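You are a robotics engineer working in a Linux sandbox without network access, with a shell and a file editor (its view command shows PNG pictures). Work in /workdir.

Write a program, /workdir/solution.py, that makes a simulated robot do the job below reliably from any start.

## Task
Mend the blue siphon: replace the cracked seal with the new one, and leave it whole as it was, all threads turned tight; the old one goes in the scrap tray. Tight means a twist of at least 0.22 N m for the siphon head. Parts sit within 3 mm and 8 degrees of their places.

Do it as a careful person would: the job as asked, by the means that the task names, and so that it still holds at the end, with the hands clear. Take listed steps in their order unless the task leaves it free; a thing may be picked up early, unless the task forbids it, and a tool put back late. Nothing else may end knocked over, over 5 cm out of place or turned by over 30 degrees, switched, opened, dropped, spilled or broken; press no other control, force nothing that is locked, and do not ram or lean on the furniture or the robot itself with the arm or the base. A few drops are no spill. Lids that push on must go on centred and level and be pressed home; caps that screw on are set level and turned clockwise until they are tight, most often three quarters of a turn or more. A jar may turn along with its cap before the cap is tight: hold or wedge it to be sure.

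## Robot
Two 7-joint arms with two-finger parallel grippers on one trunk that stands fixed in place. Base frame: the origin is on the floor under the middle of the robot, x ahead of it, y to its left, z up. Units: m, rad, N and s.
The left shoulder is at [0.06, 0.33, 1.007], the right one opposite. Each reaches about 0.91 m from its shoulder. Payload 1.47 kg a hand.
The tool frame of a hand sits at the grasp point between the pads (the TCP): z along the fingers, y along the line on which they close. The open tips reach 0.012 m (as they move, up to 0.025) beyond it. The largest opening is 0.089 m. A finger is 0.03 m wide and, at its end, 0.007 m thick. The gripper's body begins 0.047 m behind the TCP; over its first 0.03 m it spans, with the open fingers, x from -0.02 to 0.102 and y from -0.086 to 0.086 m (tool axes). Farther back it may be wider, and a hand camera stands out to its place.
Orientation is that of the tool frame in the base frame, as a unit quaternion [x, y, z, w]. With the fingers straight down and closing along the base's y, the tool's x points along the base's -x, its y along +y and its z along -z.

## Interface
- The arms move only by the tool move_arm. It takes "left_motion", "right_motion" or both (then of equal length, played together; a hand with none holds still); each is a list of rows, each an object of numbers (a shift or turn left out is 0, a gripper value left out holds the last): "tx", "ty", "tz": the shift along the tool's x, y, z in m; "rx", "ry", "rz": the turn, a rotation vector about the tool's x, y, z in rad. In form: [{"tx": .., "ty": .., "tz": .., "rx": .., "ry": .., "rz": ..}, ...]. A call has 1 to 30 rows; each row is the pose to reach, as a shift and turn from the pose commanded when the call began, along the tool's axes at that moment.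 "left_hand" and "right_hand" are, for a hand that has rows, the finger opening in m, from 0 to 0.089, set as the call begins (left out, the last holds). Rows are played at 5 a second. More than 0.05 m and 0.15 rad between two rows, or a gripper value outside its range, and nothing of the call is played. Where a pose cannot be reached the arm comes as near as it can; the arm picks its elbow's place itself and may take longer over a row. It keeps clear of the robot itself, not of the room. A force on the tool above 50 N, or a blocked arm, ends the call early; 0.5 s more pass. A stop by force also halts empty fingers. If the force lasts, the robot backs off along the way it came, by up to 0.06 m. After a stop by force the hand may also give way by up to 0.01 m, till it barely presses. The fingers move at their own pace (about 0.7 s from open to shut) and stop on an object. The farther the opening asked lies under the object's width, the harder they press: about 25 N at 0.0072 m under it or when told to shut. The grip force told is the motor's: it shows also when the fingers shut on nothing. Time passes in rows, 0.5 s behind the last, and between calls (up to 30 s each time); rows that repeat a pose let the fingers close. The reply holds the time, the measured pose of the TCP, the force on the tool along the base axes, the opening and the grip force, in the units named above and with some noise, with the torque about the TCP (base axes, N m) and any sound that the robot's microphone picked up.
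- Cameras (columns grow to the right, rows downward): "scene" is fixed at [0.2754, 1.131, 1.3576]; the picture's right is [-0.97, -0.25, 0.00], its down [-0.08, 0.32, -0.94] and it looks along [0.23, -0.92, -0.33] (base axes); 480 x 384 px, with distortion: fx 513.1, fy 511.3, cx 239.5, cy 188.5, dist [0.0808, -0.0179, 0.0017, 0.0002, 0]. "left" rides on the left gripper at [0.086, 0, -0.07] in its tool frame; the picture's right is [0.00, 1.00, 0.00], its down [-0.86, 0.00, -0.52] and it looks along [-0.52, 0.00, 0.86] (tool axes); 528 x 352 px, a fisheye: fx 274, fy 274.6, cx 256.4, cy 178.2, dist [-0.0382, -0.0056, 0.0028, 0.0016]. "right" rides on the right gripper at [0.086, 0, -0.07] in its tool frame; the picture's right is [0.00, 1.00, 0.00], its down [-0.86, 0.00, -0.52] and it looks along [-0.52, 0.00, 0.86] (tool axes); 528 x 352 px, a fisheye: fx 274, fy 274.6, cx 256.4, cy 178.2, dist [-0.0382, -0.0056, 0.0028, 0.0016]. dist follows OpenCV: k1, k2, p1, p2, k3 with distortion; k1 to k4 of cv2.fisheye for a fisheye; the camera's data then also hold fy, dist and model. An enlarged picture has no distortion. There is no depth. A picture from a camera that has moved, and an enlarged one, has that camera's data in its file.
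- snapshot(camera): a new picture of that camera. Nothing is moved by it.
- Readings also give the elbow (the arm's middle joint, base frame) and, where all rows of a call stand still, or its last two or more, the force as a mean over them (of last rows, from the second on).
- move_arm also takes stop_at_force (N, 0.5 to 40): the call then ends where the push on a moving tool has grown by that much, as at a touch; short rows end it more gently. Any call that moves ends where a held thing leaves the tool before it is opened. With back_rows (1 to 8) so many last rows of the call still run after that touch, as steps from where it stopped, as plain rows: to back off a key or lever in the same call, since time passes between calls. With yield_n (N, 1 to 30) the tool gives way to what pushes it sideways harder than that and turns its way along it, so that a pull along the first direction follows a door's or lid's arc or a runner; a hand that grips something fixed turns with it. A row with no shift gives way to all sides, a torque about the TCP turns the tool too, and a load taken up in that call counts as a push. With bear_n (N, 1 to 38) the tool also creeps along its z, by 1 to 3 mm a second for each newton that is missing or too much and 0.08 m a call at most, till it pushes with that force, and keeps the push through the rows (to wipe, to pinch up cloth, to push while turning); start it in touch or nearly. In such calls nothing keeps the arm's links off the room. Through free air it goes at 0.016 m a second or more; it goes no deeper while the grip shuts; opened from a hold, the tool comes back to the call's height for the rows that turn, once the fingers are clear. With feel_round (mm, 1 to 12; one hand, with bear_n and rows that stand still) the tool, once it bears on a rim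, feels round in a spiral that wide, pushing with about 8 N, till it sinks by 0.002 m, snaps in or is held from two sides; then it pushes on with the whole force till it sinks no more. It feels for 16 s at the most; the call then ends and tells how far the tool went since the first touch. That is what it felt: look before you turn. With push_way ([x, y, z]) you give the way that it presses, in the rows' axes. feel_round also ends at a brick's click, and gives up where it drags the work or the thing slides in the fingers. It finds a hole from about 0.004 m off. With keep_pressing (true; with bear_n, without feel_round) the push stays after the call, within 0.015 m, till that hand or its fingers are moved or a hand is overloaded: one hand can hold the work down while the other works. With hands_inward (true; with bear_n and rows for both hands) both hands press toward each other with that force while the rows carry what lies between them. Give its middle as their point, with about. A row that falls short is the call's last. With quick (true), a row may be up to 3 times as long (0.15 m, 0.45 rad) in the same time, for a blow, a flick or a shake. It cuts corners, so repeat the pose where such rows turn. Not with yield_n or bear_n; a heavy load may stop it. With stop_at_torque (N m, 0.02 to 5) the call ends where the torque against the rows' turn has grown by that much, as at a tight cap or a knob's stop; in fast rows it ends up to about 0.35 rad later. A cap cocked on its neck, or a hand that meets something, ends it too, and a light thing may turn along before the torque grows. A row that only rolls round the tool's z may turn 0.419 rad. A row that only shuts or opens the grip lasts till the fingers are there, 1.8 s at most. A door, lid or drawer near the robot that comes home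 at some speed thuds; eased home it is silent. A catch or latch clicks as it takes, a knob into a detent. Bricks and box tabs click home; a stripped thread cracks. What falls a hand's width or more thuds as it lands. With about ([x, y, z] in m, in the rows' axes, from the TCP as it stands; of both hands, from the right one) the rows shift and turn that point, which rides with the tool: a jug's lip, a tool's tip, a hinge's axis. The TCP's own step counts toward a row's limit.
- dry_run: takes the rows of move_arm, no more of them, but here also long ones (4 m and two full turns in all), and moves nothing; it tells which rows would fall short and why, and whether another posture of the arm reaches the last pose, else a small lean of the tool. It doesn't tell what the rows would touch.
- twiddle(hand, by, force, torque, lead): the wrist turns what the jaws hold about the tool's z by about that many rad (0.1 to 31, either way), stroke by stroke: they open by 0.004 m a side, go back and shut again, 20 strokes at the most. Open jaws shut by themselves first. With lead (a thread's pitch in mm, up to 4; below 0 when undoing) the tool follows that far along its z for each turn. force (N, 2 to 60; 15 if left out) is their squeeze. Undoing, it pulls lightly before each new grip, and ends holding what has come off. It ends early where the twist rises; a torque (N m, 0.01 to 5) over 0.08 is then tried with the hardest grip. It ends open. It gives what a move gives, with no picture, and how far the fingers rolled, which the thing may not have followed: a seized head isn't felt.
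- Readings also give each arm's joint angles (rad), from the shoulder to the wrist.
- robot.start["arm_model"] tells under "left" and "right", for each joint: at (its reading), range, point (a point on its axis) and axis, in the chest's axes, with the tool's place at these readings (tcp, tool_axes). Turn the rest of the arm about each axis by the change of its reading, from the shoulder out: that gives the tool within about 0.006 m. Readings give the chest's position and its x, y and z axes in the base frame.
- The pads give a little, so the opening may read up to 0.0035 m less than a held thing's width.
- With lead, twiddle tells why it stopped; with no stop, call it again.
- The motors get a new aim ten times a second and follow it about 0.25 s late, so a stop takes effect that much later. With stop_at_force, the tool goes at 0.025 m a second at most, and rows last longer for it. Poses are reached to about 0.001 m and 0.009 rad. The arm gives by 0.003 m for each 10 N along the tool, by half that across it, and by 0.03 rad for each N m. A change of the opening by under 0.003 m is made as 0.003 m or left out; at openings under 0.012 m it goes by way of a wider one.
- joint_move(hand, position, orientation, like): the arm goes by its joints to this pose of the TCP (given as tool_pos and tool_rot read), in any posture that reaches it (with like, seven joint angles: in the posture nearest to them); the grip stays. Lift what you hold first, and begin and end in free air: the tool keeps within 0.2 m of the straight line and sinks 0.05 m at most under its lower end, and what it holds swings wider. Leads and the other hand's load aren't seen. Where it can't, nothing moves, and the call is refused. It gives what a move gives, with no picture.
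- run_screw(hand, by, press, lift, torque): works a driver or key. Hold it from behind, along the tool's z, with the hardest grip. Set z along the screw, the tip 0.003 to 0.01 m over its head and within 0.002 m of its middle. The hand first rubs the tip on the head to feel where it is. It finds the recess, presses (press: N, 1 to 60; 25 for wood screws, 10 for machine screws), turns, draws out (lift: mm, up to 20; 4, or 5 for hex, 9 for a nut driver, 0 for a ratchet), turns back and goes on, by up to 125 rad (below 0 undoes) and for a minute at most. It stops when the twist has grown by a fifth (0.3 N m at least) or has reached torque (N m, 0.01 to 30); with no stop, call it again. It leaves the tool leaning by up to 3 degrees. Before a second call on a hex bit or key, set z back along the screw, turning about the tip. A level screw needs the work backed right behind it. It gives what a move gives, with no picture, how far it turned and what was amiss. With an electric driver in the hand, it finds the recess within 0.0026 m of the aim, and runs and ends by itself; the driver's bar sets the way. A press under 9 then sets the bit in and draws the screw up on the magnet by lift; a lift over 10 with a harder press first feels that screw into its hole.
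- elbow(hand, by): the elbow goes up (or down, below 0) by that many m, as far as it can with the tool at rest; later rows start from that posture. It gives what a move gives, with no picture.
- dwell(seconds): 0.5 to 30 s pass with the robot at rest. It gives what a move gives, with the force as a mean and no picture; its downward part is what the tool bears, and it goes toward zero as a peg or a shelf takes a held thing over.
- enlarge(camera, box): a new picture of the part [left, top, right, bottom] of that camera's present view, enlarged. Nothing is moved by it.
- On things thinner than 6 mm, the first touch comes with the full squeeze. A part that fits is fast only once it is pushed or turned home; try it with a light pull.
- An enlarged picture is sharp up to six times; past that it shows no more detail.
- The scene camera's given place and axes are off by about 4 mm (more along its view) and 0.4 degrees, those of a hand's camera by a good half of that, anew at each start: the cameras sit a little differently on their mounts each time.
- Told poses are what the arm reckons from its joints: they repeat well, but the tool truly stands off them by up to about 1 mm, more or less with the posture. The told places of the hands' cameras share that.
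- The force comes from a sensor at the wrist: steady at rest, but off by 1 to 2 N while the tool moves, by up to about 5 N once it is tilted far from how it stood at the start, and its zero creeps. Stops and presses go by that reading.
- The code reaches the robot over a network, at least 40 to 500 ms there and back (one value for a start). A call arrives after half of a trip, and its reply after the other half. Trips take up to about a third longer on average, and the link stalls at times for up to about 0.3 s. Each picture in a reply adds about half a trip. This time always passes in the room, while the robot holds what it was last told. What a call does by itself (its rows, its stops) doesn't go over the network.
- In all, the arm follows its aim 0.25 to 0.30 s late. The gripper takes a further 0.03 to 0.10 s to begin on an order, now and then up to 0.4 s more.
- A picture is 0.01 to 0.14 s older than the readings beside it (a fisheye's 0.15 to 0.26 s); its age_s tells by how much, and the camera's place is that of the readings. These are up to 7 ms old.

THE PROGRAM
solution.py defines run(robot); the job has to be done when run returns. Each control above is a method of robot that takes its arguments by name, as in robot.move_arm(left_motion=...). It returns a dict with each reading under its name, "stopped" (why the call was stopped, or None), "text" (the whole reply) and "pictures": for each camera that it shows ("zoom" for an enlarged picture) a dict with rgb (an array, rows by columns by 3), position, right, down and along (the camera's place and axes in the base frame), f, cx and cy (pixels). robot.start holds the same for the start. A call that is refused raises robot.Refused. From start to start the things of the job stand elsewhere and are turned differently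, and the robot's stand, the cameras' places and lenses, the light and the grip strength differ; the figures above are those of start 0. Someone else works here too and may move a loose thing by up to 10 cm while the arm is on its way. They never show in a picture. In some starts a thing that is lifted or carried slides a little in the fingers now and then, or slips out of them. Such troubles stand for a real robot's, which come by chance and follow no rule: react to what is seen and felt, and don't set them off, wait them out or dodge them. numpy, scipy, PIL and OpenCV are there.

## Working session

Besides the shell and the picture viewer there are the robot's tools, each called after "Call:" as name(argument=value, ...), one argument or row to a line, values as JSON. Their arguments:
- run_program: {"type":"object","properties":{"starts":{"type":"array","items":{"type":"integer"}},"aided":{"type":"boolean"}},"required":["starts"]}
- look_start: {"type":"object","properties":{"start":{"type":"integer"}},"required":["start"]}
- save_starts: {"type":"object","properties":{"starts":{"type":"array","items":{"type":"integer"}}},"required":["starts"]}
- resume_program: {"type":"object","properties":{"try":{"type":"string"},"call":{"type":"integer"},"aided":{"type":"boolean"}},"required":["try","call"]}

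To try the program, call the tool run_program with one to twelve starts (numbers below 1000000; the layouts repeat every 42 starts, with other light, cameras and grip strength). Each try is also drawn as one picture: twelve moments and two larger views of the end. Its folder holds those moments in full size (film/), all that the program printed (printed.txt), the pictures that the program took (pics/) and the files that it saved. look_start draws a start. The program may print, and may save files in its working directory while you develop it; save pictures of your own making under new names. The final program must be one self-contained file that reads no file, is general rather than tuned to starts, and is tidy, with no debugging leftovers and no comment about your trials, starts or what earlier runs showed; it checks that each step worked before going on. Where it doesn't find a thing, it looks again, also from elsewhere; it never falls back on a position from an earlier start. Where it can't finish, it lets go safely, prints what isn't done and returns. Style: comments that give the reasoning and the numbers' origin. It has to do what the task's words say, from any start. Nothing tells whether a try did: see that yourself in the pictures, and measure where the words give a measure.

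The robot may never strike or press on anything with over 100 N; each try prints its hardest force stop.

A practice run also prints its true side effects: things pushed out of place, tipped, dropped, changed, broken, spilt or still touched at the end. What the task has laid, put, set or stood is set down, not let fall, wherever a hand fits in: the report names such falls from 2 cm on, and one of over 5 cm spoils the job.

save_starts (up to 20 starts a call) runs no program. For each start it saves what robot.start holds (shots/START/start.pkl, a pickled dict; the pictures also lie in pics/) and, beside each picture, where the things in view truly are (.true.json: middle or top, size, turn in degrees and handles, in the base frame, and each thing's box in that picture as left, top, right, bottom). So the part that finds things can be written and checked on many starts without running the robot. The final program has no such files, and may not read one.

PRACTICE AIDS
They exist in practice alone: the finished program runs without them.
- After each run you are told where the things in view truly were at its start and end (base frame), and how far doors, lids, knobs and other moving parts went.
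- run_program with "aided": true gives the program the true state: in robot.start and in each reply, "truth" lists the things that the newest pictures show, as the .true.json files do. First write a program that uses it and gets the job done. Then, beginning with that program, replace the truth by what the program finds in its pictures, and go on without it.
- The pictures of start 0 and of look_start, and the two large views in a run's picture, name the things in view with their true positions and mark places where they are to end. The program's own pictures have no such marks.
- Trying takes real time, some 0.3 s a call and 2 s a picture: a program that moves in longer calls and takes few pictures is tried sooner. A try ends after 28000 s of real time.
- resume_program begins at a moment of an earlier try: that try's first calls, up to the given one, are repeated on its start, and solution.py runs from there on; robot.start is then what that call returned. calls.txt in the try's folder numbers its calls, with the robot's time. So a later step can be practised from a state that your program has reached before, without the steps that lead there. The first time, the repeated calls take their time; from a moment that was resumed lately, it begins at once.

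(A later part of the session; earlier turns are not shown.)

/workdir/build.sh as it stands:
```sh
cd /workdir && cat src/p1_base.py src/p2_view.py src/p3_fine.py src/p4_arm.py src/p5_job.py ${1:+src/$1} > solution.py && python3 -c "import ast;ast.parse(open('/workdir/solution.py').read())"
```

```bash
cd /workdir && sed -n 1,430p src/p5_job.py
```

```text
# ---------------------------------------------------------------------------------------------------------
# The work place: where things are, and how the hands get about among them
# ---------------------------------------------------------------------------------------------------------
# A part is carried with the opening asked this far under its width: 16 N on metal, 6 N on rubber. Fingers
# asked to shut farther would snap after a part that slips, and shoot it away like a cherry stone.
PINCH = 0.003
CLAMP = 0.01            # the full force, for turning the head and holding the flask against that
HOVER = 0.04            # the hand stops this far above a grip or a set-down
BITE = 0.004            # the finger tips reach this far past a part's band: 0.002 short of what it sits in
# Where a thing lies in the tool frame when it is measured: 13 degrees off straight below the camera, which is
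# as near as the picture's edge allows. A wrong height then shifts the result by under a quarter of itself.
SIGHT = np.array([0.055, 0.0, 0.065])


def has_heading(part, lie):
    """Whether the part, as it lies, has to be gripped at certain yaws only."""
    return part is HEAD or abs(lie.axes[2, 2]) < np.cos(8 * DEG)


def grip_heading(part, lie):
    """The hand's yaw, up to half turns, at which the fingers close square to the part's axis.

    They go between lever and spout of a standing head. One that is upside down is gripped across those, so
    that tilting the hand lays it on its side.
    """
    if part is HEAD and not fallen(lie):
        return yaw_of(lie.axes)
    if part is HEAD and lie.axes[2, 2] < np.cos(155 * DEG):
        return yaw_of(lie.axes) + np.pi / 2
    return bearing(lie.axes[:, 2])


def handle(part, lie):
    """The point at which the part is gripped, and its width there: a fallen head's collar, clear of the spout."""
    if part is HEAD and fallen(lie):
        return lie.place(0.01 * UP), 0.0505
    return middle(part, lie), part.width


def endwise(axis):
    """Whether the fingers close along a part whose axis in the tool frame is this."""
    return abs(axis[1]) > 0.7


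def grip_pose(part, lie, yaw, tilt):
    """The pose that has the part's handle between the finger tips, with their lower corner clear."""
    along, (band, width) = tool_axes(yaw, tilt)[:, 2], handle(part, lie)
    tips = band + BITE * along
    lowest = band[2] - BITE
    if not lie.upright and band[2] < TABLE + 0.1:
        lowest = floor_of(part, lie) + 0.001
    tips[2] = max(tips[2], lowest + 0.015 * abs(np.sin(tilt)))      # a finger is 0.03 wide
    return Pose(tips - tip_length(width) * along, yaw, tilt)


class Bench:
    def __init__(self, robot):
        self.robot = robot
        self.arms = [Arm(robot, "left"), Arm(robot, "right")]
        self.lies = {}              # by thing; a part in a hand has none
        self.stack = [NECK, OLD_SEAL, VALVE, HEAD]      # what is home in the flask, from the bottom up
        self.dish = None
        self.bare = None            # the cells of FIELD where nothing stands
        self.board = None
        self.failed_grips = []      # place and yaw of each

    @property
    def flask(self):
        return self.lies[NECK].foot[:2]

    def survey(self):
        """Find flask, tray and new seal roughly: in the first pictures, else in more from other places."""
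        views = [View(picture) for picture in self.robot.start["pictures"].values()]
        for x, y in ((None, None), (0.42, 0.3), (0.33, 0.36), (0.52, 0.22)):
            if x:
                views = [View(self.robot.snapshot(camera="scene")["pictures"]["scene"])]
                for arm in self.arms:
                    pos = np.array([x, y * arm.sign, 1.22])
                    arm.go(arm.within_reach(Pose(pos, arm.wound(pos, bearing([0.7 - x, -y * arm.sign])), 0.0)))
                    views.append(arm.snapshot())
            flask = spot_flask(views)
            if flask is None:
                continue
            self.bare = bare_table(views, flask)
            tray, self.dish = spot_tray(views, self.bare), spot_new_seal(views, self.bare)
            if tray is not None and self.dish is not None:
                self.board = spot_board(self.bare)
                self.lies = {thing: resting(thing, flask, thing.seat) for thing in self.stack}
                self.lies[TRAY] = resting(TRAY, tray, TABLE)
                self.lies[NEW_SEAL] = resting(NEW_SEAL, self.dish, LINER, dish_yaw(views, self.dish))
                return
        raise Unfinished("the siphon, the new seal or the scrap tray is nowhere to be seen")

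    def support(self, point):
        """What a part at this point is on."""
        if point[2] > TABLE + 0.1:
            return "flask"
        if apart(point, self.lies[TRAY].foot) < 0.05:
            return "tray"
        return "dish" if apart(point, self.dish) < 0.04 else "table"

    def columns(self, *skipped):
        """What the hands have to keep clear of."""
        things = [("table", Column(np.zeros(2), 2.0, 0.0, TABLE)),
                  ("tray", Column(self.lies[TRAY].foot[:2], TRAY.radius, TABLE, TABLE + TRAY.top)),
                  ("dish", Column(self.dish, 0.061, TABLE, TABLE + 0.012))]
        things += [("flask", Column(self.flask, radius, TABLE, TABLE + top))
                   for radius, top in ((0.044, 0.1), (0.033, 0.117), (0.022, 0.178))]
        for part in (HEAD, VALVE, OLD_SEAL, NEW_SEAL):
            if part in self.lies:
                lie = self.lies[part]
                heights = lie.place(part.corners())[:, 2]
                things.append((part, Column(middle(part, lie)[:2], part.radius, heights.min(), heights.max())))
                if part is HEAD:        # the dome, the lever and the spout
                    things += [(part, Column(lie.place([x, 0, 0.05])[:2], 0.012 if x else 0.025,
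                                             heights.min() + 0.02 * lie.upright, heights.max()))
                               for x in (0.0, -0.05, -0.033, 0.033, 0.05)]
        return [column for name, column in things if name not in skipped]

    # Getting about ---------------------------------------------------------------------------------------

    def cross(self, arm, goal):
        """Go to a pose: straight if the way is clear, else up, across and down, no higher than needed."""
        balls, columns, start = arm.balls(), self.columns(), arm.pose
        # A load goes up and down straight, clear of whatever stands round its place.
        for level in (max if arm.load else min)(start.pos[2], goal.pos[2]) + np.arange(0, 0.4, 0.01):
            # Turning a hand that is tilted far would flip its wrist over, so it tilts only at the ends.
            corners = [arm.within_reach(Pose(at(end.pos, max(level, end.pos[2])), end.yaw, min(end.tilt, 20 * DEG)))
                       for end in (start, goal)]
            way = [arm.within_reach(between(*corners, share)) for share in np.linspace(0, 1, 30)]
            if clearance(way, balls, columns, self.board).min() > 0.015:
                break
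        detours = [corner for corner, end in zip(corners, (start, goal))
                   if np.linalg.norm(corner.pos - end.pos) > 0.004 or corner.tilt < end.tilt]
        for leg in detours + [goal]:
            stopped = arm.go(leg, step=0.025 if arm.load else 0.04)
            if stopped:
                return stopped
        return None

    def travel(self, arm, goal):
        """Arrive at a pose with room left in the joints."""
        start = arm.pose
        stopped = self.cross(arm, goal)
        if stopped == FELL_SHORT or arm.twisted:
            for pose in (arm.pose, start, self.rest_pose(arm)):
                # At this height a load that sinks by 0.05 in the swing still passes over the siphon.
                if not self.cross(arm, arm.within_reach(Pose(at(pose.pos, 1.13), pose.yaw, 0.0))):
                    with suppress(self.robot.Refused):
                        arm.untwist()
                        break
            stopped = self.cross(arm, goal)
        if stopped:
            raise Unfinished(f"the {arm.side} arm was stopped on its way: {stopped}")

    @staticmethod
    def rest_pose(arm):
        """Out of the other hand's way, with the camera toward the work."""
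        pos = np.array([0.31, 0.40 * arm.sign, 1.15])
        return Pose(pos, arm.wound(pos, -55 * DEG * arm.sign), 0.0)

    def parked(self, arm):
        return apart(arm.pose.pos, self.rest_pose(arm).pos) < 0.01

    def park(self, arm):
        if not self.parked(arm):
            self.travel(arm, self.rest_pose(arm))

    def other(self, arm):
        return self.arms[arm is self.arms[0]]

    def stances(self, arm, part, lie, tilt, yaws=None):
        """Pairs of cost and pose, the best first, with which this arm can hold the part as it lies."""
        band = middle(part, lie)
        if yaws is None:
            yaws = np.arange(*arm.yaw_range(band), 10 * DEG)
        if not len(yaws):
            return []
        poses = [grip_pose(part, lie, yaw, tilt) for yaw in yaws]
        touched = [part, self.support(band), "table"] + (self.stack if self.support(band) == "flask" else [])
        body = clearance(poses, hand_balls(part.gape, tips=False), self.columns(part), self.board)
        # The tips may come closer than the body: they go down by feel, and the columns round off square things.
        tips = clearance(poses, hand_balls(part.gape), self.columns(*touched), self.board)
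        slack = np.array([min(arm.slack(pose), arm.slack(raised(pose, HOVER))) for pose in poses])
        # A centimetre less room or reach than is comfortable weighs as much as a whole turn of the wrist.
        cost = (100 * np.maximum(0.03 - np.minimum(body, tips), 0) + 100 * np.maximum(0.02 - slack, 0)
                + np.abs(np.array(yaws) - arm.pose.yaw) / (2 * np.pi))
        # A grip that has failed here before comes after all others.
        for xy, yaw in self.failed_grips:
            cost += 100 * (apart(xy, band) < 0.01) * (np.abs(np.sin(np.array(yaws) - yaw)) < 0.3)
        return [(cost[i], poses[i]) for i in np.argsort(cost) if body[i] > 0.003 and slack[i] > 0.006]

    # Measuring -------------------------------------------------------------------------------------------

    def look_poses(self, arm, point, yaw, radius):
        """The poses that have the point on the line of SIGHT, from as near as there is room, yaw's first."""
        balls, columns = arm.balls(), self.columns()
        low, high = arm.yaw_range(point, 15 * DEG)
        yaws = sorted(np.arange(low + (yaw - low) % (10 * DEG), high, 10 * DEG), key=lambda y: abs(y - yaw))
        best = []
        # A tilted hand reaches farther. At SIGHT itself, the picture's edge lies 0.045 from the point.
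        for tilt, distance in product((0, 13, 26, 39), (1.0, 1.4, 1.8, 2.2)):
            sight = CAMERA + distance * max(1.0, radius / 0.045) * (SIGHT - CAMERA)
            poses = [Pose(point - tool_axes(y, tilt * DEG) @ sight, y, tilt * DEG) for y in yaws]
            gaps = clearance(poses, balls, columns, self.board)
            poses = [pose for pose, gap in zip(poses, gaps) if gap > 0.012 and arm.slack(pose) > 0.006]
            best = max(best, poses, key=len)
            if len(best) > 4:
                break
        return best

    def look(self, arm, thing, guess, pose):
        """From this pose: the view, and the thing's lie in it or None."""
        self.travel(arm, pose)
        view = arm.close_up(guess.place(thing.top * UP), 0.075 if thing is HEAD else thing.radius + 0.025)
        return view, recognise(view, thing, guess, 0.035 if thing is HEAD else 0.025)

    def calibrate(self, arm, thing, guess, poses):
        """Find how far the camera is off its told place, from two sides of a thing of known height."""
        pair = max(((a, b) for a in poses for b in poses),
                   key=lambda pair: abs(wrap(pair[0].yaw - pair[1].yaw)) - 0.1 * abs(pair[1].yaw - poses[0].yaw)
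                   - 0.05 * abs(pair[0].yaw - arm.pose.yaw))
        axes, feet = [], []
        for pose in pair:
            lie = self.look(arm, thing, guess, pose)[1]
            if lie is None or not lie.upright:
                return
            axes.append(arm.axes)
            feet.append(lie.foot)
        # The error turns with the hand while the thing stays: feet[i] + axes[i] @ error is the same twice.
        error = np.linalg.solve(np.vstack([(axes[0] - axes[1])[:2], axes[0][2] + axes[1][2]]),
                                np.r_[(feet[1] - feet[0])[:2], 2 * guess.foot[2] - feet[0][2] - feet[1][2]])
        if np.linalg.norm(error) < 0.012:           # any more, and the thing was moved in between
            arm.camera_error = error

    def measure(self, arm, thing, guess, yaw):
        """The thing's lie, if it is near the guess, else None."""
        for _ in range(4):
            poses = self.look_poses(arm, guess.place(thing.top * UP), yaw, thing.radius)
            if not poses:
                return None
            view, lie = self.look(arm, thing, guess, poses[0])
            if guess.upright and not (lie and lie.upright):
                # Glare or a shadow's edge can spoil one view, so a second one from the side decides.
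                side = min(poses, key=lambda pose: abs(abs(pose.yaw - poses[0].yaw) - np.pi / 2))
                second = self.look(arm, thing, guess, side)
                view, lie = second if second[1] else (view, lie)
            if lie is None:
                return None
            lie = levelled(view, thing, lie, floor_of(thing, guess))
            centred = apart(middle(thing, lie), middle(thing, guess)) < 0.008
            if arm.camera_error is None and lie.upright and len(poses) > 4:
                self.calibrate(arm, thing, lie, self.look_poses(arm, lie.place(thing.top * UP), yaw, thing.radius))
            elif centred:
                break
            guess = lie
        return lie

    def scan(self, arm, thing, xy, floor, yaw):
        """The likeliest lies of the thing, up to three, that a wide look around xy shows."""
        point = at(xy, floor + thing.top)
        poses = self.look_poses(arm, point, yaw, 0.1)
        if not poses:
            return []
        self.travel(arm, poses[0])
        view = arm.close_up(point, 0.13 + thing.radius)
        lies = [resting(thing, xy, floor, yaw * DEG) for yaw in thing.yaws]
        lies += [lie for lean, roll in thing.rests if lean >= 90 for lie in all_round(thing, xy, floor, lean, roll)]
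        found = []
        for score, lie in match(view, thing.shape, lies, 0.12, count=3):
            xy = middle(thing, lie)[:2]
            if score > 0.4 and all(apart(xy, other.foot) > 0.025 for other in found):
                if floor < TABLE + 0.1 and thing.rests:     # the table's paint round it tells what it lies on
                    ring = at(xy + (thing.radius + 0.009) * heading(np.arange(0, 360, 10) * DEG).T, TABLE)
                    floor = TABLE if view.share("table", ring[None]).mean() > 0.25 else LINER
                found.append(resting(thing, xy, floor))
        return found[:3]

    def guesses(self, arm, thing, yaw):
        """Where to look for a thing: at its place, around that from two sides, then in a ring of fields."""
        last = self.lies[thing]
        yield last
        xy, floor = middle(thing, last)[:2], floor_of(thing, last)
        fields = [(xy, floor, 0.0), (xy, floor, np.pi)]
        if thing is not NECK:
            fields += [(xy, TABLE, 0.0), (xy, TABLE, np.pi)] * bool(floor > TABLE + 0.1)
            fields += [(xy + 0.17 * heading(angle), TABLE, 0.0) for angle in np.arange(0, 360, 60) * DEG]
        for centre, floor, turn in fields:
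            yield from self.scan(arm, thing, centre, floor, arm.wound(at(centre, 0), yaw + turn))

    def find(self, arm, thing, yaw=None):
        """Bring the thing's lie up to date, also where it has been moved or has fallen."""
        yaw = arm.pose.yaw if yaw is None else yaw
        for guess in self.guesses(arm, thing, yaw):
            lie = self.measure(arm, thing, guess, yaw)
            if lie is not None:
                self.lies[thing] = lie
                if thing is NEW_SEAL and abs(lie.foot[2] - LINER) < 0.001 and self.support(lie.foot) == "table":
                    self.dish = lie.foot[:2]        # the dish has been moved with the seal in it
                return lie
        raise Unfinished(f"the {thing.name} is nowhere to be seen")

    def shift_flask(self, by):
        for thing in self.stack:
            self.lies[thing] = self.lies[thing].shifted(at(by, 0.0))

    def find_flask(self, arm, yaw=None):
        """Follow the flask by the uppermost thing that is home in it. Each keeps its own place in its play."""
        while True:
            thing = self.stack[-1]
            before = self.lies[thing]
            lie = self.find(arm, thing, yaw)
            if lie.upright and abs(lie.foot[2] - before.foot[2]) < 0.001:
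                self.shift_flask(lie.foot - before.foot)
                self.lies[thing] = lie
                return
            self.stack.pop()

    def free_spot(self, arm, part, tilt, yaws):
        """Where on the table this arm can set its load down with room all round."""
        room = cv2.distanceTransform(self.bare.astype(np.uint8), cv2.DIST_L2, 5) * CELL
        for column in self.columns("table"):
            room = np.minimum(room, np.linalg.norm(FIELD - column.xy, axis=-1) - column.radius)
        table = cv2.fillConvexPoly(np.zeros(room.shape, np.uint8),
                                   cv2.convexHull(cv2.findNonZero(self.bare.astype(np.uint8))), 1)
        inland = cv2.distanceTransform(table, cv2.DIST_L2, 5) * CELL
        # Room counts up to what the open fingers take. A part that slips may bounce and roll, so the way to the
        # table's edge counts too, and so does lying beyond 0.62, up to where a hand reaches at any tilt that
        # righting takes. Among equals the shorter way from the flask wins.
        far = np.linalg.norm(FIELD - arm.shoulder[:2], axis=-1)
        score = (np.minimum(room, part.gape / 2 + 0.045) + 0.3 * np.minimum(inland, 0.2)
                 - 0.4 * np.maximum(far - 0.62, 0) - 0.1 * np.linalg.norm(FIELD - self.flask, axis=-1))
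        score[room < part.gape / 2 + 0.015] = -1
        options = []
        while len(options) < 6 and score.max() > -1:
            xy, best = peak(score, FIELD)
            score[np.linalg.norm(FIELD - xy, axis=-1) < 0.02] = -1
            stances = self.stances(arm, part, resting(part, xy, TABLE), tilt, yaws(at(xy, TABLE)))
            options += [(cost - 100 * best, xy, pose.yaw) for cost, pose in stances[:1]]
        if not options:
            raise Unfinished(f"there is no free spot on the table for the {part.name}")
        return min(options, key=lambda option: option[0])[1:]


# ---------------------------------------------------------------------------------------------------------
# The job
# ---------------------------------------------------------------------------------------------------------
def righting_tilt(axis):
    """The hand's tilt at which a part stands upright whose axis in the tool frame is this."""
    return np.arctan2(axis[0], -axis[2])


def table_tilt(axis):
    """The nearest to that at which the camera (below -25 degrees) and the wrist (over 55) stay off the table."""
    return 0.0 if endwise(axis) else np.clip(righting_tilt(axis), -25 * DEG, 55 * DEG)


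class Job(Bench):
    def __init__(self, robot):
        super().__init__(robot)
        self.turner = self.holder = None
        self.holding = False        # the holder is at the flask
        self.first_yaw = None       # of the head, as it was found
        self.undone = 0.0           # how far the head is turned back from tight
        self.tight = False          # the head is back on, and tight

    # Taking ----------------------------------------------------------------------------------------------

    @staticmethod
    def grip_yaws(arm, part, lie):
        """The yaws at which the part can be gripped, a small one that lies flat also endwise; None for any."""
        if not has_heading(part, lie):
            return None
        low, high = arm.yaw_range(lie.foot, 12 * DEG)
        step = np.pi if part is HEAD or abs(lie.axes[2, 2]) > 0.3 else np.pi / 2
        return np.arange(low + (grip_heading(part, lie) - low) % step, high, step)

    def choose_hand(self, part, goal):
        """Pairs of arm and pose, the best first, to take the part so that it can be set down at its goal."""
        lie = self.lies[part]
        target = {"flask": resting(part, self.flask, part.seat), "tray": resting(part, self.lies[TRAY].foot, LINER)}
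        tilts = (0, 4, -4, 8, -8, 12, -12, 16, -16, 24, 32) if lie.upright else (0, 12, -12, 20, -20, 25, -25)
        options = []
        for arm in self.arms:
            for tilt in np.array(tilts) * DEG:
                ends = self.stances(arm, part, target[goal], tilt)[:1] if goal in target else [(0.0, None)]
                for cost, pose in self.stances(arm, part, lie, tilt, self.grip_yaws(arm, part, lie))[:4] * len(ends):
                    cost += ends[0][0] + abs(tilt) / (4 * DEG) + 1.5 * self.parked(arm)
                    axis = tool_axes(pose.yaw, tilt).T @ lie.axes[:, 2]
                    if endwise(axis):       # this only gets it away from something that it has rolled against
                        cost += 70
                    elif goal == "table":   # any lean that the hand can't take out may topple the part again
                        cost += abs(righting_tilt(axis) - table_tilt(axis)) / (2 * DEG)
                    options.append((cost, arm, pose))
        return [option[1:] for option in sorted(options, key=lambda option: option[0])]

    def close_on(self, arm, part, pose, squeeze):
        """From above, go down round the part and grip it. Where that fails, go back up."""
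        hover, lie = arm.pose, self.lies[part]
        width = part.corners()[:, 2].max() if endwise(arm.axes.T @ lie.axes[:, 2]) else handle(part, lie)[1]
        # A stop at force takes effect 0.25 s late, so the rows are short.
        if not (arm.go(raised(pose, HOVER / 2), step=0.005, stop_at_force=6)
                or arm.go(pose, step=0.005, stop_at_force=6)):
            arm.fingers(width - squeeze)
            if not arm.gripping:
                arm.fingers(arm.opening - PINCH)
            if arm.gripping and abs(arm.width - width) < 0.005:
                return True
            arm.fingers(part.gape)
        self.failed_grips.append((middle(part, lie), pose.yaw))
        arm.go(hover, step=0.01)
        return False

    def take(self, arm, part, pose):
        """Measure the part and lift it, with about this pose. False if it isn't as it was thought to be."""
        self.park(self.other(arm))
        if arm.opening != part.gape:
            arm.fingers(part.gape)
        for again in (False, True):
            before = self.lies[part]
            if part in self.stack:
                self.find_flask(arm, pose.yaw)
            elif self.check(arm, part, pose.yaw):
                return False
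            lie = self.lies[part]
            turn = wrap(grip_heading(part, lie) - grip_heading(part, before)) * has_heading(part, lie)
            if (apart(lie.foot, before.foot) > (0.003 if again else 0.02) or lie.upright != before.upright
                    or abs(turn) > 10 * DEG):
                return False
            pose = grip_pose(part, lie, pose.yaw + turn, pose.tilt)
```

```bash
cd /workdir && sed -n 431,870p src/p5_job.py
```

```text
            self.travel(arm, raised(pose, HOVER + (0.02 if part is HEAD else 0.0)))
            # It may have been moved while the hand was on its way. If it doesn't show here, but is measured at
            # the same place again, then it was glare that hid it.
            if again or self.still_there(arm, part):
                break
        if not self.close_on(arm, part, pose, PINCH):
            return False
        self.lift(arm, part)
        return True

    def still_there(self, arm, part):
        lie = self.lies[part]
        score, seen = match(arm.close_up(middle(part, lie), part.radius + 0.03), part.shape, [lie], 0.015)[0]
        return score > 0.4 and apart(seen.foot, lie.foot) < 0.006

    def lift(self, arm, part):
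        """Draw the gripped part straight up, slowly for as long as it is inside another."""
        arm.hold(part, self.lies.pop(part))
        if part in self.stack:
            self.stack.remove(part)
        start = arm.pose
        arm.go(raised(start, 0.012), step=0.003, free=False)
        arm.go(raised(start, HOVER + 0.005), step=0.01)

    def recover(self):
        """After a slip: get the hands clear, and find out where and how the part has come to lie."""
        arm = next(arm for arm in self.arms if arm.load)
        part, xy = arm.load, middle(arm.load, arm.carried())[:2]
        arm.load = None
        arm.go(arm.within_reach(raised(arm.pose, 0.05)), step=0.01)
        arm.fingers(part.gape)
        floor = {"table": TABLE}.get(self.support(at(xy, TABLE)), LINER)
        if apart(xy, self.flask) < 0.03:
            floor = part.seat + (LOOSE if part is HEAD else 0.0)
        self.lies[part] = resting(part, xy, floor)
        self.let_flask_go()
        self.check(arm, part)

    # Setting down ----------------------------------------------------------------------------------------

    @staticmethod
    def set_pose(arm, xy, floor, yaw, tilt):
        """The pose that has the load's band over xy and its lowest corner on the floor."""
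        axes = tool_axes(yaw, tilt)
        lie = Lie(axes @ arm.grip.foot, axes @ arm.grip.axes)
        return Pose(at(xy[:2] - middle(arm.load, lie)[:2], floor - floor_of(arm.load, lie)), yaw, tilt)

    def lower(self, arm, pose):
        """Lower the load until it touches. Returns how far above the pose that was; NaN if it never did."""
        # The head's foot has to pass over the valve, which stands 0.036 above it.
        self.travel(arm, raised(pose, HOVER + (0.025 if arm.load is HEAD else 0.0)))
        stopped = (arm.go(raised(pose, 0.025), step=0.005, stop_at_force=4)
                   or arm.go(raised(pose, 0.011), step=0.003, stop_at_force=4)
                   or arm.go(raised(pose, -0.011), step=0.001, free=False, stop_at_force=3))
        return np.nan if stopped in (None, FELL_SHORT) else arm.pos[2] - pose.pos[2]

    def insert(self, arm, yaw, tilt):
        """Bring the loaded seal or valve home. Where that fails, draw it back and return False.

        The fits have about a millimetre of play, and camera and arm are off by as much. Feeling round in touch
        would rock the flask along. So the part is lifted and tried again, each time where the opening most
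        likely is, given where that was seen and where the part has been stopped so far.
        """
        part, opening = arm.load, self.lies[self.stack[-1]].foot[:2]
        pose = self.set_pose(arm, opening, part.seat, yaw, tilt)
        short = self.lower(arm, pose)
        offsets = square((0, 0), 0.004, 0.0001)
        chance = np.exp(-np.linalg.norm(offsets, axis=-1) / 0.0008)
        for _ in range(24):
            missed = arm.carried().foot[:2] - opening
            if not part.is_on_edge(short):
                break
            chance *= 1 - 0.95 * np.exp(-(np.linalg.norm(offsets - missed, axis=-1) / 0.001)**4)
            # The blur stands for the 0.0004 by which the arm strays from its aim.
            aim = pose._replace(pos=pose.pos + at(peak(cv2.GaussianBlur(chance, (0, 0), 4), offsets)[0], 0.0))
            arm.go(raised(aim, short + 0.003))
            arm.go(raised(aim, -0.006), step=0.001, free=False, stop_at_force=3)
            short = arm.pos[2] - pose.pos[2]
        if part.is_home(short):
            return True
        arm.go(raised(arm.pose, HOVER), step=0.005)
        return False

    def let_go(self, arm, floor):
        part, lie = arm.load, arm.carried()
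        arm.load = None
        self.lies[part] = resting(part, middle(part, lie), floor, yaw_of(lie.axes))
        # A seal springs back by 0.003; this opening frees it and still fits into the tray.
        arm.fingers(part.gape if part is HEAD else arm.width + 0.014)
        # The fingers draw back along themselves: after righting the head, they stand under lever and spout.
        way = -(HOVER + (0.02 if part is HEAD else 0.0)) * arm.axes[:, 2]
        arm.go(arm.pose._replace(pos=arm.pose.pos + way), step=0.01)

    def set_aside(self, arm):
        """Stand the load on the table, as nearly upright as the hand can turn it."""
        axis = arm.grip.axes[:, 2]
        tilt = table_tilt(axis)

        def yaws(point):
            inward = np.mean(arm.yaw_range(point))
            if tilt > 30 * DEG:
                # Slantwise, since fingers in line with the forearm flip the wrist over; and the wrist, which is
                # then low and 0.2 behind the fingers, stays away from the flask.
                slants = inward + np.array([-90, -75, -60, 60, 75, 90]) * DEG
                return [yaw for yaw in slants if apart(point[:2] + 0.2 * heading(yaw), self.flask) > 0.15]
            # What will lie again is laid crosswise, where the hand can tilt either way.
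            if endwise(axis):
                return inward + np.array([-20, 0, 20]) * DEG
            if abs(righting_tilt(axis) - tilt) > 20 * DEG:
                return inward + np.array([-90, 90]) * DEG
            return None

        for _ in range(3):
            xy, yaw = self.free_spot(arm, arm.load, tilt, yaws)
            if np.isfinite(self.lower(arm, self.set_pose(arm, xy, TABLE, yaw, tilt))):
                return self.let_go(arm, TABLE)
            self.bare &= np.linalg.norm(FIELD - xy, axis=-1) > 0.03        # there is no table under it
            arm.go(raised(arm.pose, HOVER), step=0.01)
        raise Unfinished(f"the {arm.load.name} could not be set down")

    def put_in_tray(self, arm):
        tilt = arm.pose.tilt
        xy = self.find(arm, TRAY).foot
        stances = self.stances(arm, arm.load, resting(arm.load, xy, LINER), tilt)
        if stances and np.isfinite(self.lower(arm, self.set_pose(arm, xy, LINER, stances[0][1].yaw, tilt))):
            self.let_go(arm, LINER)
            self.find(arm, TRAY)        # it may have been moved while the hand was on its way
        else:
            self.set_aside(arm)

    def seating_yaw(self, arm, tilt):
        """The hand's yaw at which to bring its load home in the flask; None if it has no room or reach there."""
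        seat, stances = resting(arm.load, self.flask, arm.load.seat), []
        if arm.load is NEW_SEAL:
            # The flask stands square to its head's first turn, and the seal came square to its dish.
            first = self.first_yaw + SNAG / 2 - yaw_of(tool_axes(0.0, tilt) @ arm.grip.axes)
            low, high = arm.yaw_range(seat.foot)
            stances = self.stances(arm, arm.load, seat, tilt, np.arange(low + (first - low) % SNAG, high, SNAG))
        stances = stances or self.stances(arm, arm.load, seat, tilt)
        return stances[0][1].yaw if stances else None

    def put_in_flask(self, arm):
        part, tilt = arm.load, righting_tilt(arm.grip.axes[:, 2])
        yaw = self.seating_yaw(arm, tilt)
        if yaw is not None:
            self.find_flask(arm, yaw)
            yaw = self.seating_yaw(arm, tilt)
        if yaw is not None and self.is_next(part) and self.insert(arm, yaw, tilt):
            self.let_go(arm, part.seat)
        else:
            self.set_aside(arm)

    def is_next(self, part):
        """Whether the flask holds just what belongs under this part."""
        return self.stack + [part] == MENDED[:len(self.stack) + 1]

    def rests_on(self, part):
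        return self.support(middle(part, self.lies[part]))

    def check(self, arm, part, yaw=None):
        """Look at a loose part. True if it turns out to be home in the flask."""
        lie = self.find(arm, part, yaw)
        # Upright and within its play of the opening's middle, a seal or valve can only be in that opening.
        if (part is not HEAD and self.is_next(part) and lie.upright and self.rests_on(part) == "flask"
                and apart(lie.foot, self.lies[self.stack[-1]].foot) < 0.003):
            self.stack.append(part)
        return part in self.stack

    def move(self, part, goal):
        """One try at bringing a loose part to its goal: "table", "tray" or "flask"."""
        # Only what stands upright is gripped truly enough to go into the flask.
        if goal == "flask" and not self.lies[part].upright:
            goal = "table"
        options = self.choose_hand(part, goal)
        if not options:         # then it is set aside first, where there is more room
            goal, options = "table", self.choose_hand(part, "table")
        if not options:
            raise Unfinished(f"neither hand has the reach and the room to move the {part.name}")
        arm, pose = options[0]
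        if self.take(arm, part, pose):
            {"table": self.set_aside, "tray": self.put_in_tray, "flask": self.put_in_flask}[goal](arm)
            self.check(arm, part)

    # Holding the flask -----------------------------------------------------------------------------------

    def neck_pose(self, yaw, back=0.0):
        # 0.003 short of the axis, the camera under the hand stays 0.005 off the flask's body.
        return Pose(at(self.flask - (0.003 + back) * heading(yaw), NECK_GRIP), yaw, -90 * DEG)

    def holding_yaw(self):
        """The bearing along which the holder reaches for the neck: from its own side, clear of the rest."""
        holder = self.holder
        straight = bearing(at(self.flask, 0) - holder.shoulder)
        options = []
        for swing in np.arange(30, 91, 5) * DEG:
            yaw = holder.wound(at(self.flask, 0), straight - holder.sign * swing)
            way = [self.neck_pose(yaw, back) for back in np.arange(0, 0.13, 0.02)]
            gap = clearance(way, hand_balls(0.075), self.columns("flask", "table", *self.stack), self.board).min()
            if gap > 0 and holder.slack(way[0]) > 0.01:
                options.append((100 * max(0.015 - gap, 0) + 100 * max(0.05 - holder.slack(way[0]), 0)
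                                + abs(swing - 55 * DEG) + 3 * max(abs(wrap(yaw)) - 75 * DEG, 0), yaw))
        if not options:
            raise Unfinished("there is no way to the flask's neck for the holding hand")
        return min(options)[1]

    def hold_flask(self, look_yaw=None):
        """The holder grips the neck; the turner's camera guides it and then measures the held flask."""
        holder = self.holder
        self.park(holder)
        self.find_flask(self.turner, look_yaw)
        for _ in range(3):
            yaw, before = self.holding_yaw(), self.flask
            self.holding = True
            stopped = (holder.go(raised(self.neck_pose(yaw, 0.2), 0.08), opening=0.075)
                       or holder.go(self.neck_pose(yaw, 0.09)))
            self.find_flask(self.turner, look_yaw)
            if not (stopped or apart(before, self.flask) > 0.02 or holder.go(self.neck_pose(yaw, 0.07))
                    or holder.go(self.neck_pose(yaw), step=0.005, stop_at_force=5)):
                holder.fingers(NECK_WIDTH - CLAMP)
                if abs(holder.width - NECK_WIDTH) < 0.005:
                    self.find_flask(self.turner, look_yaw)
                    return
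            self.let_flask_go()
            self.find_flask(self.turner, look_yaw)
        raise Unfinished("the flask's neck could not be gripped")

    def let_flask_go(self):
        if not self.holding:
            return
        holder, start = self.holder, self.holder.pose
        self.holding = False
        holder.fingers(0.075)
        back = at(-heading(start.yaw), 0.0)
        holder.go(start._replace(pos=start.pos + 0.09 * back), step=0.02)
        holder.go(raised(start._replace(pos=start.pos + 0.2 * back), 0.08))
        holder.go(self.rest_pose(holder))

    # The thread ------------------------------------------------------------------------------------------

    def turn_head(self, turn):
        """Note that the head has turned, anticlockwise above 0, and followed its thread."""
        lie = self.lies[HEAD]
        self.undone += turn
        self.lies[HEAD] = resting(HEAD, lie.foot, HEAD.seat + LOOSE * np.clip(self.undone / THREAD, 0, 1),
                                  yaw_of(lie.axes) + turn)

    def grip_head(self, which):
        """Grip the head on the flask, at the lowest (0) or the highest (-1) yaw that suits."""
        turner = self.turner
        for _ in range(3):
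            lie = self.lies[HEAD]
            pose = grip_pose(HEAD, lie, self.grip_yaws(turner, HEAD, lie)[which], 0.0)
            turner.go(raised(pose, 0.06)._replace(yaw=turner.pose.yaw))
            turner.go(raised(pose, 0.06))
            if self.close_on(turner, HEAD, pose, CLAMP):
                return
            self.find_flask(turner)
        raise Unfinished("the head could not be gripped")

    def stroke(self, turn, **options):
        """Turn the gripped head, following the thread. Returns why the stroke stopped early, or None."""
        turner, start = self.turner, self.turner.pose
        rise = LOOSE * (np.clip((self.undone + turn) / THREAD, 0, 1) - np.clip(self.undone / THREAD, 0, 1))
        stopped = turner.go(Pose(start.pos + rise * UP, start.yaw + turn, 0.0), free=False, **options)
        self.turn_head(turner.pose.yaw - start.yaw)
        return stopped

    def leave_head(self):
        self.turner.fingers(HEAD.gape)
        self.turner.go(raised(self.turner.pose, 0.06), step=0.02)

    def watch_head(self):
        """See by the lever how far the head has really turned: while it is tight, it may slip in the fingers."""
        lie = self.lies[HEAD]
        view = self.turner.close_up(lie.place(HEAD.top * UP), 0.07)
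        lies = [resting(HEAD, lie.foot, lie.foot[2], yaw_of(lie.axes) + slip * DEG) for slip in range(-90, 91, 10)]
        share, seen = settle(view, HEAD.face, match(view, HEAD.face, lies, 0.005)[0][1], SLIDE, SPIN)
        if share > 0.3:
            self.turn_head(wrap(yaw_of(seen.axes) - yaw_of(lie.axes)))

    def take_head_off(self):
        turner = self.turner
        self.park(self.holder)
        turner.fingers(HEAD.gape)
        self.hold_flask()
        if self.first_yaw is None:
            self.first_yaw = yaw_of(self.lies[HEAD].axes)
        high = turner.yaw_range(at(self.flask, 0), 12 * DEG)[1]
        for _ in range(14):         # a stroke is half a turn or more, so this is twice the thread
            self.grip_head(0)
            self.stroke(min(high - turner.pose.yaw, max(THREAD + 45 * DEG - self.undone, 60 * DEG)))
            if self.undone > THREAD + 20 * DEG:
                # A light pull shows whether the thread has let go.
                seated = turner.pose
                if not turner.go(raised(seated, 0.005), step=0.001, free=False, stop_at_force=4):
                    turner.go(seated, step=0.002, free=False, stop_at_force=4)
                    break
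                turner.go(seated, free=False)
            self.leave_head()
            self.watch_head()
        else:
            raise Unfinished("the head doesn't come off")
        self.let_flask_go()
        turner.fingers(HEAD.width - PINCH)
        self.lift(turner, HEAD)
        self.set_aside(turner)
        self.find(turner, HEAD)

    def set_head_on(self):
        """Fetch the head and set it on the thread's start. True with it there, still gripped, and the flask held."""
        turner, lie = self.turner, self.lies[HEAD]
        # The thread takes the head at any yaw and is tight THREAD later: so this yaw ends as the first one was.
        turn = self.first_yaw + THREAD - yaw_of(lie.axes)
        low, high = turner.yaw_range(at(self.flask, 0), 12 * DEG)
        yaws = [yaw + np.array([0, -15, 15]) * DEG for yaw in self.grip_yaws(turner, HEAD, lie)]
        stances = [(cost + 3 * abs(np.sin(pose.yaw - yaw_of(lie.axes))), pose) for cost, pose in
                   self.stances(turner, HEAD, lie, 0.0, np.concatenate(yaws))
                   if low + 15 * DEG < turner.wound(at(self.flask, 0), pose.yaw + turn) < high - 5 * DEG]
        if not (lie.upright and stances):
            self.move(HEAD, "table")
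            return False
        if not self.take(turner, HEAD, min(stances, key=lambda stance: stance[0])[1]):
            return False
        yaw = turner.wound(at(self.flask, 0), turner.pose.yaw + self.first_yaw + THREAD - yaw_of(turner.carried().axes))
        self.hold_flask(yaw)
        if self.is_next(HEAD):
            pose = self.set_pose(turner, self.flask, HEAD.seat + LOOSE, yaw, 0.0)
            short = self.lower(turner, pose)
            # The collar has a third of a millimetre of play. Metal slides on metal, and the flask is held.
            for _ in range(3):
                if not HEAD.is_on_edge(short):
                    break
                turner.feel_round(0.004, 8)
                short = turner.pos[2] - pose.pos[2]
            if HEAD.is_home(short):
                lie = turner.carried()
                self.shift_flask(lie.foot[:2] - self.flask)
                self.lies[HEAD] = resting(HEAD, self.flask, HEAD.seat + LOOSE, yaw_of(lie.axes))
                self.stack.append(HEAD)
                self.undone, turner.load = THREAD, None
                turner.fingers(HEAD.width - CLAMP)
                return True
            turner.go(raised(turner.pose, HOVER + 0.02), step=0.005)
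        self.let_flask_go()
        self.set_aside(turner)
        self.find(turner, HEAD)
        return False

    def screw_head_down(self):
        """Turn the gripped head until the wrist reads TIGHT. True if that was at the thread's end."""
        turner, twist = self.turner, 0.0
        low = turner.yaw_range(at(self.flask, 0), 12 * DEG)[0]
        for _ in range(40):
            if turner.pose.yaw < low + 3 * DEG:
                self.leave_head()
                self.grip_head(-1)
            # The thread runs freely up to its last 28 degrees. From there on, no step is longer than would
            # take the twist 0.05 N m past TIGHT, so that neither the head nor the flask slips in the fingers.
            turn = max(self.undone - 35 * DEG, (TIGHT + 0.05 - twist) / STIFFNESS)
            stopped = self.stroke(-min(turn, turner.pose.yaw - low), stop_at_torque=1.5 * TIGHT - turner.twist)
            twist = 1.5 * TIGHT if "torque" in (stopped or "") else max(twist, turner.twist)
            if twist > TIGHT or self.undone < -2 * np.pi:       # a thread that took late ends up to a turn later
                break
        self.leave_head()
        self.let_flask_go()
        return twist > TIGHT and self.undone < 60 * DEG

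    # The whole -------------------------------------------------------------------------------------------

    def step(self):
        """Do what comes next, going by where the parts were last seen. So a step that failed is done again."""
        askew = [part for part in (HEAD, VALVE, NEW_SEAL) if part not in self.stack and self.rests_on(part) == "flask"]
        if HEAD in self.stack:
            self.take_head_off()
        elif askew:
            self.move(askew[0], "table")
        elif OLD_SEAL in self.stack and VALVE in self.stack:
            self.move(VALVE, "table")
        elif self.rests_on(OLD_SEAL) != "tray":
            self.move(OLD_SEAL, "tray")
        elif NEW_SEAL not in self.stack:
            self.move(NEW_SEAL, "flask")
        elif VALVE not in self.stack:
            self.move(VALVE, "flask")
        elif self.set_head_on():
            self.tight = self.screw_head_down()

    def mend(self):
        self.survey()
        self.turner, self.holder = sorted(self.arms, key=lambda arm: apart(arm.shoulder, self.flask))
        for _ in range(24):         # six steps where nothing goes wrong
            try:
                self.step()
            except Dropped:
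                self.recover()
            if self.tight:
                for arm in self.arms:
                    self.park(arm)
                return
        raise Unfinished("the same step keeps failing")

    def give_up(self):
        """Set down what is in the hands, let the flask go and draw back, each as far as that still works."""
        troubles = Unfinished, Dropped, self.robot.Refused
        with suppress(*troubles):
            self.let_flask_go()
        for arm in self.arms:
            with suppress(*troubles):
                if arm.load:
                    self.set_aside(arm)
                arm.fingers(HEAD.gape)
                if self.lies:
                    self.park(arm)

    def undone_steps(self):
        steps = {"the cracked seal into the scrap tray": OLD_SEAL in self.lies and self.rests_on(OLD_SEAL) == "tray",
                 "the new seal into the flask": NEW_SEAL in self.stack,
                 "the valve into the new seal": NEW_SEAL in self.stack and VALVE in self.stack,
                 "the head back on, tight": self.tight}
        return [step for step, done in steps.items() if not done]


def run(robot):
    job = Job(robot)
    try:
        job.mend()
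    except (Unfinished, Dropped, robot.Refused) as trouble:
        print(f"Stopped: {trouble}.")
        job.give_up()
    left = job.undone_steps()
    print("Not done: " + "; ".join(left) + "." if left else "The siphon is mended.")
```

```bash
cd /workdir && sh build.sh && awk 'length>120{print FILENAME": "FNR}' solution.py; python3 -m pyflakes solution.py 2>&1 | head; cat t28.py | head -50; cat t29.py | head -60
```

```text
python3.13: No module named pyflakes
# where are head and valve set aside?
import pickle,glob,json,sys,numpy as np,cv2
from solution import *
class R: pass
tiles=[]
for n in range(0,42):
    r=R(); r.start=pickle.load(open('shots/%d/start.pkl'%n,'rb'))
    j=Job(r); j.survey(); j.turner,j.holder=sorted(j.arms,key=lambda a:apart(a.shoulder,j.flask))
    img=np.dstack([j.bare*90]*3).astype(np.uint8)
    px=lambda p:(int(round((p[1]-FIELD[0,0,1])/CELL)),int(round((p[0]-FIELD[0,0,0])/CELL)))
    for p,rad,c in ((j.flask,.042,(255,100,0)),(j.dish,.05,(200,200,200)),(j.lies[TRAY].foot,.06,(0,220,255))): cv2.circle(img,px(p),int(rad/CELL),c,1)
    j.stack.pop(); del j.lies[HEAD]
    xy,yaw=j.free_spot(j.turner,HEAD,0.0,lambda p:None); j.lies[HEAD]=resting(HEAD,xy,TABLE); cv2.circle(img,px(xy),6,(0,0,255),-1)
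    arm=j.choose_hand(VALVE,'table')[0][0]; j.stack.pop(); del j.lies[VALVE]
    v,yaw=j.free_spot(arm,VALVE,0.0,lambda p:None); cv2.circle(img,px(v),3,(0,255,0),-1)
    img=img[::-1,::-1][10:190].copy(); cv2.putText(img,str(n),(2,12),0,.4,(255,255,255)); tiles.append(img)
cv2.imwrite(sys.argv[1],np.vstack([np.hstack(tiles[i:i+7]) for i in range(0,42,7)]))
# static plan on all saved starts
import pickle,glob,json,sys,numpy as np,cv2
from solution import *
class R: pass
def put(arm,pose): arm.pose=pose; arm.pos=pose.pos; arm.axes=tool_axes(pose.yaw,pose.tilt)
bad=0
for d in sorted(glob.glob('shots/*'),key=lambda d:int(d[6:]))[:int(sys.argv[1])]:
    r=R(); r.start=pickle.load(open(d+'/start.pkl','rb')); T={}
    for f in glob.glob(d+'/pics/*.true.json'):
        for t in json.load(open(f))['things']: T[t['name']]=t
    j=Job(r); j.survey(); j.turner,j.holder=sorted(j.arms,key=lambda a:apart(a.shoulder,j.flask)); out=[d[6:]]
    j.first_yaw=T['siphon head']['yaw']*DEG; t=j.turner
    put(j.holder,j.rest_pose(j.holder))
    j.lies[HEAD]=resting(HEAD,j.flask,HEAD.seat+LOOSE,j.first_yaw+THREAD+45*DEG)
    put(t,grip_pose(HEAD,j.lies[HEAD],j.grip_yaws(t,HEAD,j.lies[HEAD])[-1],0.)); t.hold(HEAD,j.lies.pop(HEAD)); j.stack.pop()
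    xy,yaw=j.free_spot(t,HEAD,0.0,lambda p:None); put(t,j.set_pose(t,xy,TABLE,yaw,0.)); j.lies[HEAD]=resting(HEAD,xy,TABLE,yaw_of(t.carried().axes)); t.load=None
    def pick(part,goal):
        arm,pose=j.choose_hand(part,goal)[0]; cost=j.stances(arm,part,j.lies[part],pose.tilt,[pose.yaw])[0][0]
        put(j.other(arm),j.rest_pose(j.other(arm))); put(arm,pose); arm.hold(part,j.lies.pop(part))
        if part in j.stack: j.stack.remove(part)
        out.append('%s %s t%d c%.1f'%(part.name[:3],arm.side[0],round(pose.tilt/DEG),cost)); return arm,pose.tilt
    arm,tilt=pick(VALVE,'table'); v,yaw=j.free_spot(arm,VALVE,tilt,lambda p:None); put(arm,j.set_pose(arm,v,TABLE,yaw,tilt)); j.lies[VALVE]=resting(VALVE,v,TABLE); arm.load=None
    arm,tilt=pick(OLD_SEAL,'tray'); j.lies[OLD_SEAL]=resting(OLD_SEAL,j.lies[TRAY].foot,LINER); arm.load=None
    arm,tilt=pick(NEW_SEAL,'flask'); yaw=j.seating_yaw(arm,tilt); seat=resting(NEW_SEAL,j.flask,NEW_SEAL.seat)
    c=j.stances(arm,NEW_SEAL,seat,tilt,[yaw])[0][0]; c0=j.stances(arm,NEW_SEAL,seat,tilt)[0][0]
    put(arm,j.set_pose(arm,j.flask,NEW_SEAL.seat,yaw,tilt)); out.append('rel %d c%.1f/%.1f'%(round((yaw_of(arm.carried().axes)-j.first_yaw)/DEG)%30,c,c0))
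    j.lies[NEW_SEAL]=seat; j.stack.append(NEW_SEAL); arm.load=None
    arm,tilt=pick(VALVE,'flask'); j.lies[VALVE]=resting(VALVE,j.flask,VALVE.seat); j.stack.append(VALVE); arm.load=None
    lie=j.lies[HEAD]; turn=j.first_yaw+THREAD-yaw_of(lie.axes); low,high=t.yaw_range(at(j.flask,0),12*DEG)
    yaws=[yaw+np.array([0,-15,15])*DEG for yaw in j.grip_yaws(t,HEAD,lie)]
    st=[(cost+3*abs(np.sin(p.yaw-yaw_of(lie.axes))),p) for cost,p in j.stances(t,HEAD,lie,0.,np.concatenate(yaws)) if low+15*DEG<t.wound(at(j.flask,0),p.yaw+turn)<high-5*DEG]
    out.append('head n%d c%.1f'%(len(st),min([s[0] for s in st]+[99])))
    print(' | '.join(out),flush=True)
```

```bash
cd /workdir && time python3 t28.py my/t28_v5.png && time timeout 500 python3 t29.py 42
```

```text
0 | val l t0 c0.0 | cra l t0 c0.0 | new l t0 c0.0 | rel 15 c0.0/0.0 | val l t0 c0.0 | head n3 c0.8
1 | val l t0 c0.0 | cra l t0 c0.0 | new l t0 c0.1 | rel 15 c0.0/0.0 | val l t0 c1.8 | head n6 c0.2
2 | val l t0 c0.0 | cra l t0 c0.0 | new l t0 c0.0 | rel 15 c0.0/0.0 | val l t0 c0.0 | head n3 c0.2
3 | val l t0 c0.0 | cra l t0 c0.0 | new r t0 c0.0 | rel 15 c0.0/0.0 | val r t0 c0.1 | head n5 c0.0
4 | val l t0 c0.0 | cra l t0 c0.0 | new l t0 c0.0 | rel 15 c0.0/0.0 | val l t0 c0.1 | head n6 c0.1
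5 | val l t0 c0.0 | cra l t0 c0.0 | new r t0 c0.0 | rel 15 c0.1/0.0 | val r t0 c0.0 | head n3 c0.5
6 | val r t0 c0.0 | cra r t0 c0.0 | new r t0 c0.1 | rel 15 c0.0/0.0 | val r t0 c1.1 | head n6 c0.1
7 | val r t0 c0.0 | cra r t0 c0.0 | new r t0 c0.0 | rel 15 c0.0/0.0 | val r t0 c0.0 | head n4 c0.1
8 | val l t0 c0.0 | cra l t-4 c0.0 | new l t0 c1.0 | rel 15 c0.0/0.0 | val l t0 c0.1 | head n4 c0.2
9 | val l t0 c0.0 | cra l t0 c0.0 | new l t0 c0.1 | rel 15 c0.0/0.0 | val l t0 c1.5 | head n6 c0.2
10 | val l t0 c0.0 | cra l t0 c0.0 | new l t0 c0.0 | rel 15 c0.0/0.0 | val l t0 c0.0 | head n3 c0.2
11 | val l t0 c0.0 | cra l t0 c0.0 | new r t-4 c0.0 | rel 15 c0.0/0.0 | val r t0 c0.6 | head n6 c0.0
12 | val r t0 c0.0 | cra r t0 c0.0 | new r t0 c0.1 | rel 15 c0.0/0.0 | val r t0 c0.1 | head n5 c0.1
13 | val l t0 c0.0 | cra l t0 c0.0 | new l t0 c0.0 | rel 15 c0.0/0.0 | val l t0 c0.7 | head n6 c0.1
14 | val l t0 c0.0 | cra l t0 c0.0 | new l t0 c0.1 | rel 15 c0.0/0.0 | val l t0 c0.2 | head n5 c0.5
15 | val r t0 c0.0 | cra r t0 c0.0 | new r t0 c0.7 | rel 15 c0.0/0.0 | val r t0 c0.0 | head n5 c0.0
16 | val l t0 c0.0 | cra l t0 c0.0 | new l t0 c0.0 | rel 15 c0.0/0.0 | val l t0 c0.1 | head n3 c0.4
17 | val l t0 c0.0 | cra l t-4 c0.0 | new r t8 c0.4 | rel 15 c0.0/0.0 | val r t0 c0.1 | head n6 c0.1
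18 | val r t-4 c0.2 | cra r t-4 c0.0 | new r t-4 c0.0 | rel 15 c0.0/0.0 | val r t-4 c1.4 | head n6 c0.3
19 | val l t0 c0.0 | cra l t0 c0.0 | new l t4 c0.0 | rel 15 c0.0/0.0 | val l t0 c0.0 | head n3 c0.1
20 | val r t0 c0.0 | cra r t0 c0.0 | new r t0 c0.1 | rel 15 c0.0/0.0 | val r t0 c0.1 | head n4 c0.1
21 | val l t0 c0.0 | cra l t0 c0.0 | new r t0 c0.0 | rel 15 c0.1/0.1 | val r t-4 c1.0 | head n6 c0.3
22 | val r t0 c0.0 | cra l t0 c0.0 | new l t0 c0.4 | rel 15 c0.0/0.0 | val l t0 c0.2 | head n6 c0.3
23 | val l t0 c0.0 | cra l t0 c0.0 | new l t0 c0.1 | rel 15 c0.0/0.0 | val l t0 c0.1 | head n6 c0.0
24 | val l t0 c0.0 | cra l t0 c0.0 | new l t0 c0.2 | rel 15 c0.0/0.0 | val l t0 c0.2 | head n6 c0.2
25 | val l t0 c0.0 | cra l t4 c0.0 | new l t0 c0.3 | rel 15 c0.0/0.0 | val l t0 c0.6 | head n3 c0.3
26 | val r t4 c0.4 | cra r t-4 c0.0 | new r t-4 c0.0 | rel 15 c0.3/0.0 | val r t-4 c0.7 | head n5 c0.6
27 | val r t0 c0.0 | cra r t0 c0.0 | new r t0 c0.0 | rel 15 c0.0/0.0 | val r t0 c0.0 | head n6 c0.3
28 | val l t0 c0.0 | cra l t8 c0.0 | new l t0 c0.0 | rel 15 c0.0/0.0 | val l t0 c1.0 | head n4 c0.4
29 | val l t0 c0.0 | cra l t-4 c0.0 | new l t0 c0.8 | rel 15 c0.0/0.0 | val l t0 c0.6 | head n6 c0.2
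30 | val r t0 c0.0 | cra l t0 c0.0 | new r t0 c0.1 | rel 15 c0.0/0.0 | val r t0 c0.1 | head n4 c0.3
31 | val l t0 c0.0 | cra l t-4 c0.0 | new l t4 c0.3 | rel 15 c0.0/0.0 | val l t0 c0.2 | head n5 c0.3
32 | val r t0 c0.0 | cra l t0 c0.0 | new l t0 c0.0 | rel 15 c0.1/0.0 | val r t0 c0.1 | head n6 c0.3
33 | val r t0 c0.0 | cra r t0 c0.0 | new r t0 c0.0 | rel 15 c0.0/0.0 | val r t0 c0.1 | head n4 c0.1
34 | val r t0 c0.0 | cra r t0 c0.0 | new r t0 c0.1 | rel 15 c0.0/0.0 | val r t0 c0.0 | head n5 c0.1
35 | val r t0 c0.0 | cra l t-12 c0.0 | new r t0 c0.0 | rel 15 c0.0/0.0 | val r t0 c0.0 | head n4 c0.6
36 | val l t0 c0.0 | cra l t0 c0.0 | new l t0 c0.1 | rel 15 c0.0/0.0 | val l t0 c1.0 | head n3 c0.1
37 | val r t0 c0.0 | cra r t8 c0.0 | new r t0 c0.1 | rel 15 c0.0/0.0 | val r t0 c0.0 | head n5 c0.1
38 | val r t0 c0.0 | cra r t0 c0.0 | new r t0 c0.0 | rel 15 c0.0/0.0 | val r t0 c0.1 | head n3 c0.3
39 | val r t0 c0.0 | cra r t0 c0.0 | new r t0 c0.1 | rel 15 c0.0/0.0 | val r t0 c1.6 | head n6 c0.0
40 | val l t0 c0.0 | cra l t0 c0.0 | new l t0 c0.0 | rel 15 c0.0/0.0 | val l t0 c0.0 | head n5 c0.3
41 | val l t0 c0.0 | cra l t0 c0.0 | new l t0 c0.0 | rel 15 c0.0/0.0 | val l t0 c0.0 | head n6 c0.3
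real	0m25.847s
user	0m21.183s
sys	0m4.232s

real	0m47.367s
user	0m42.487s
sys	0m4.128s
```

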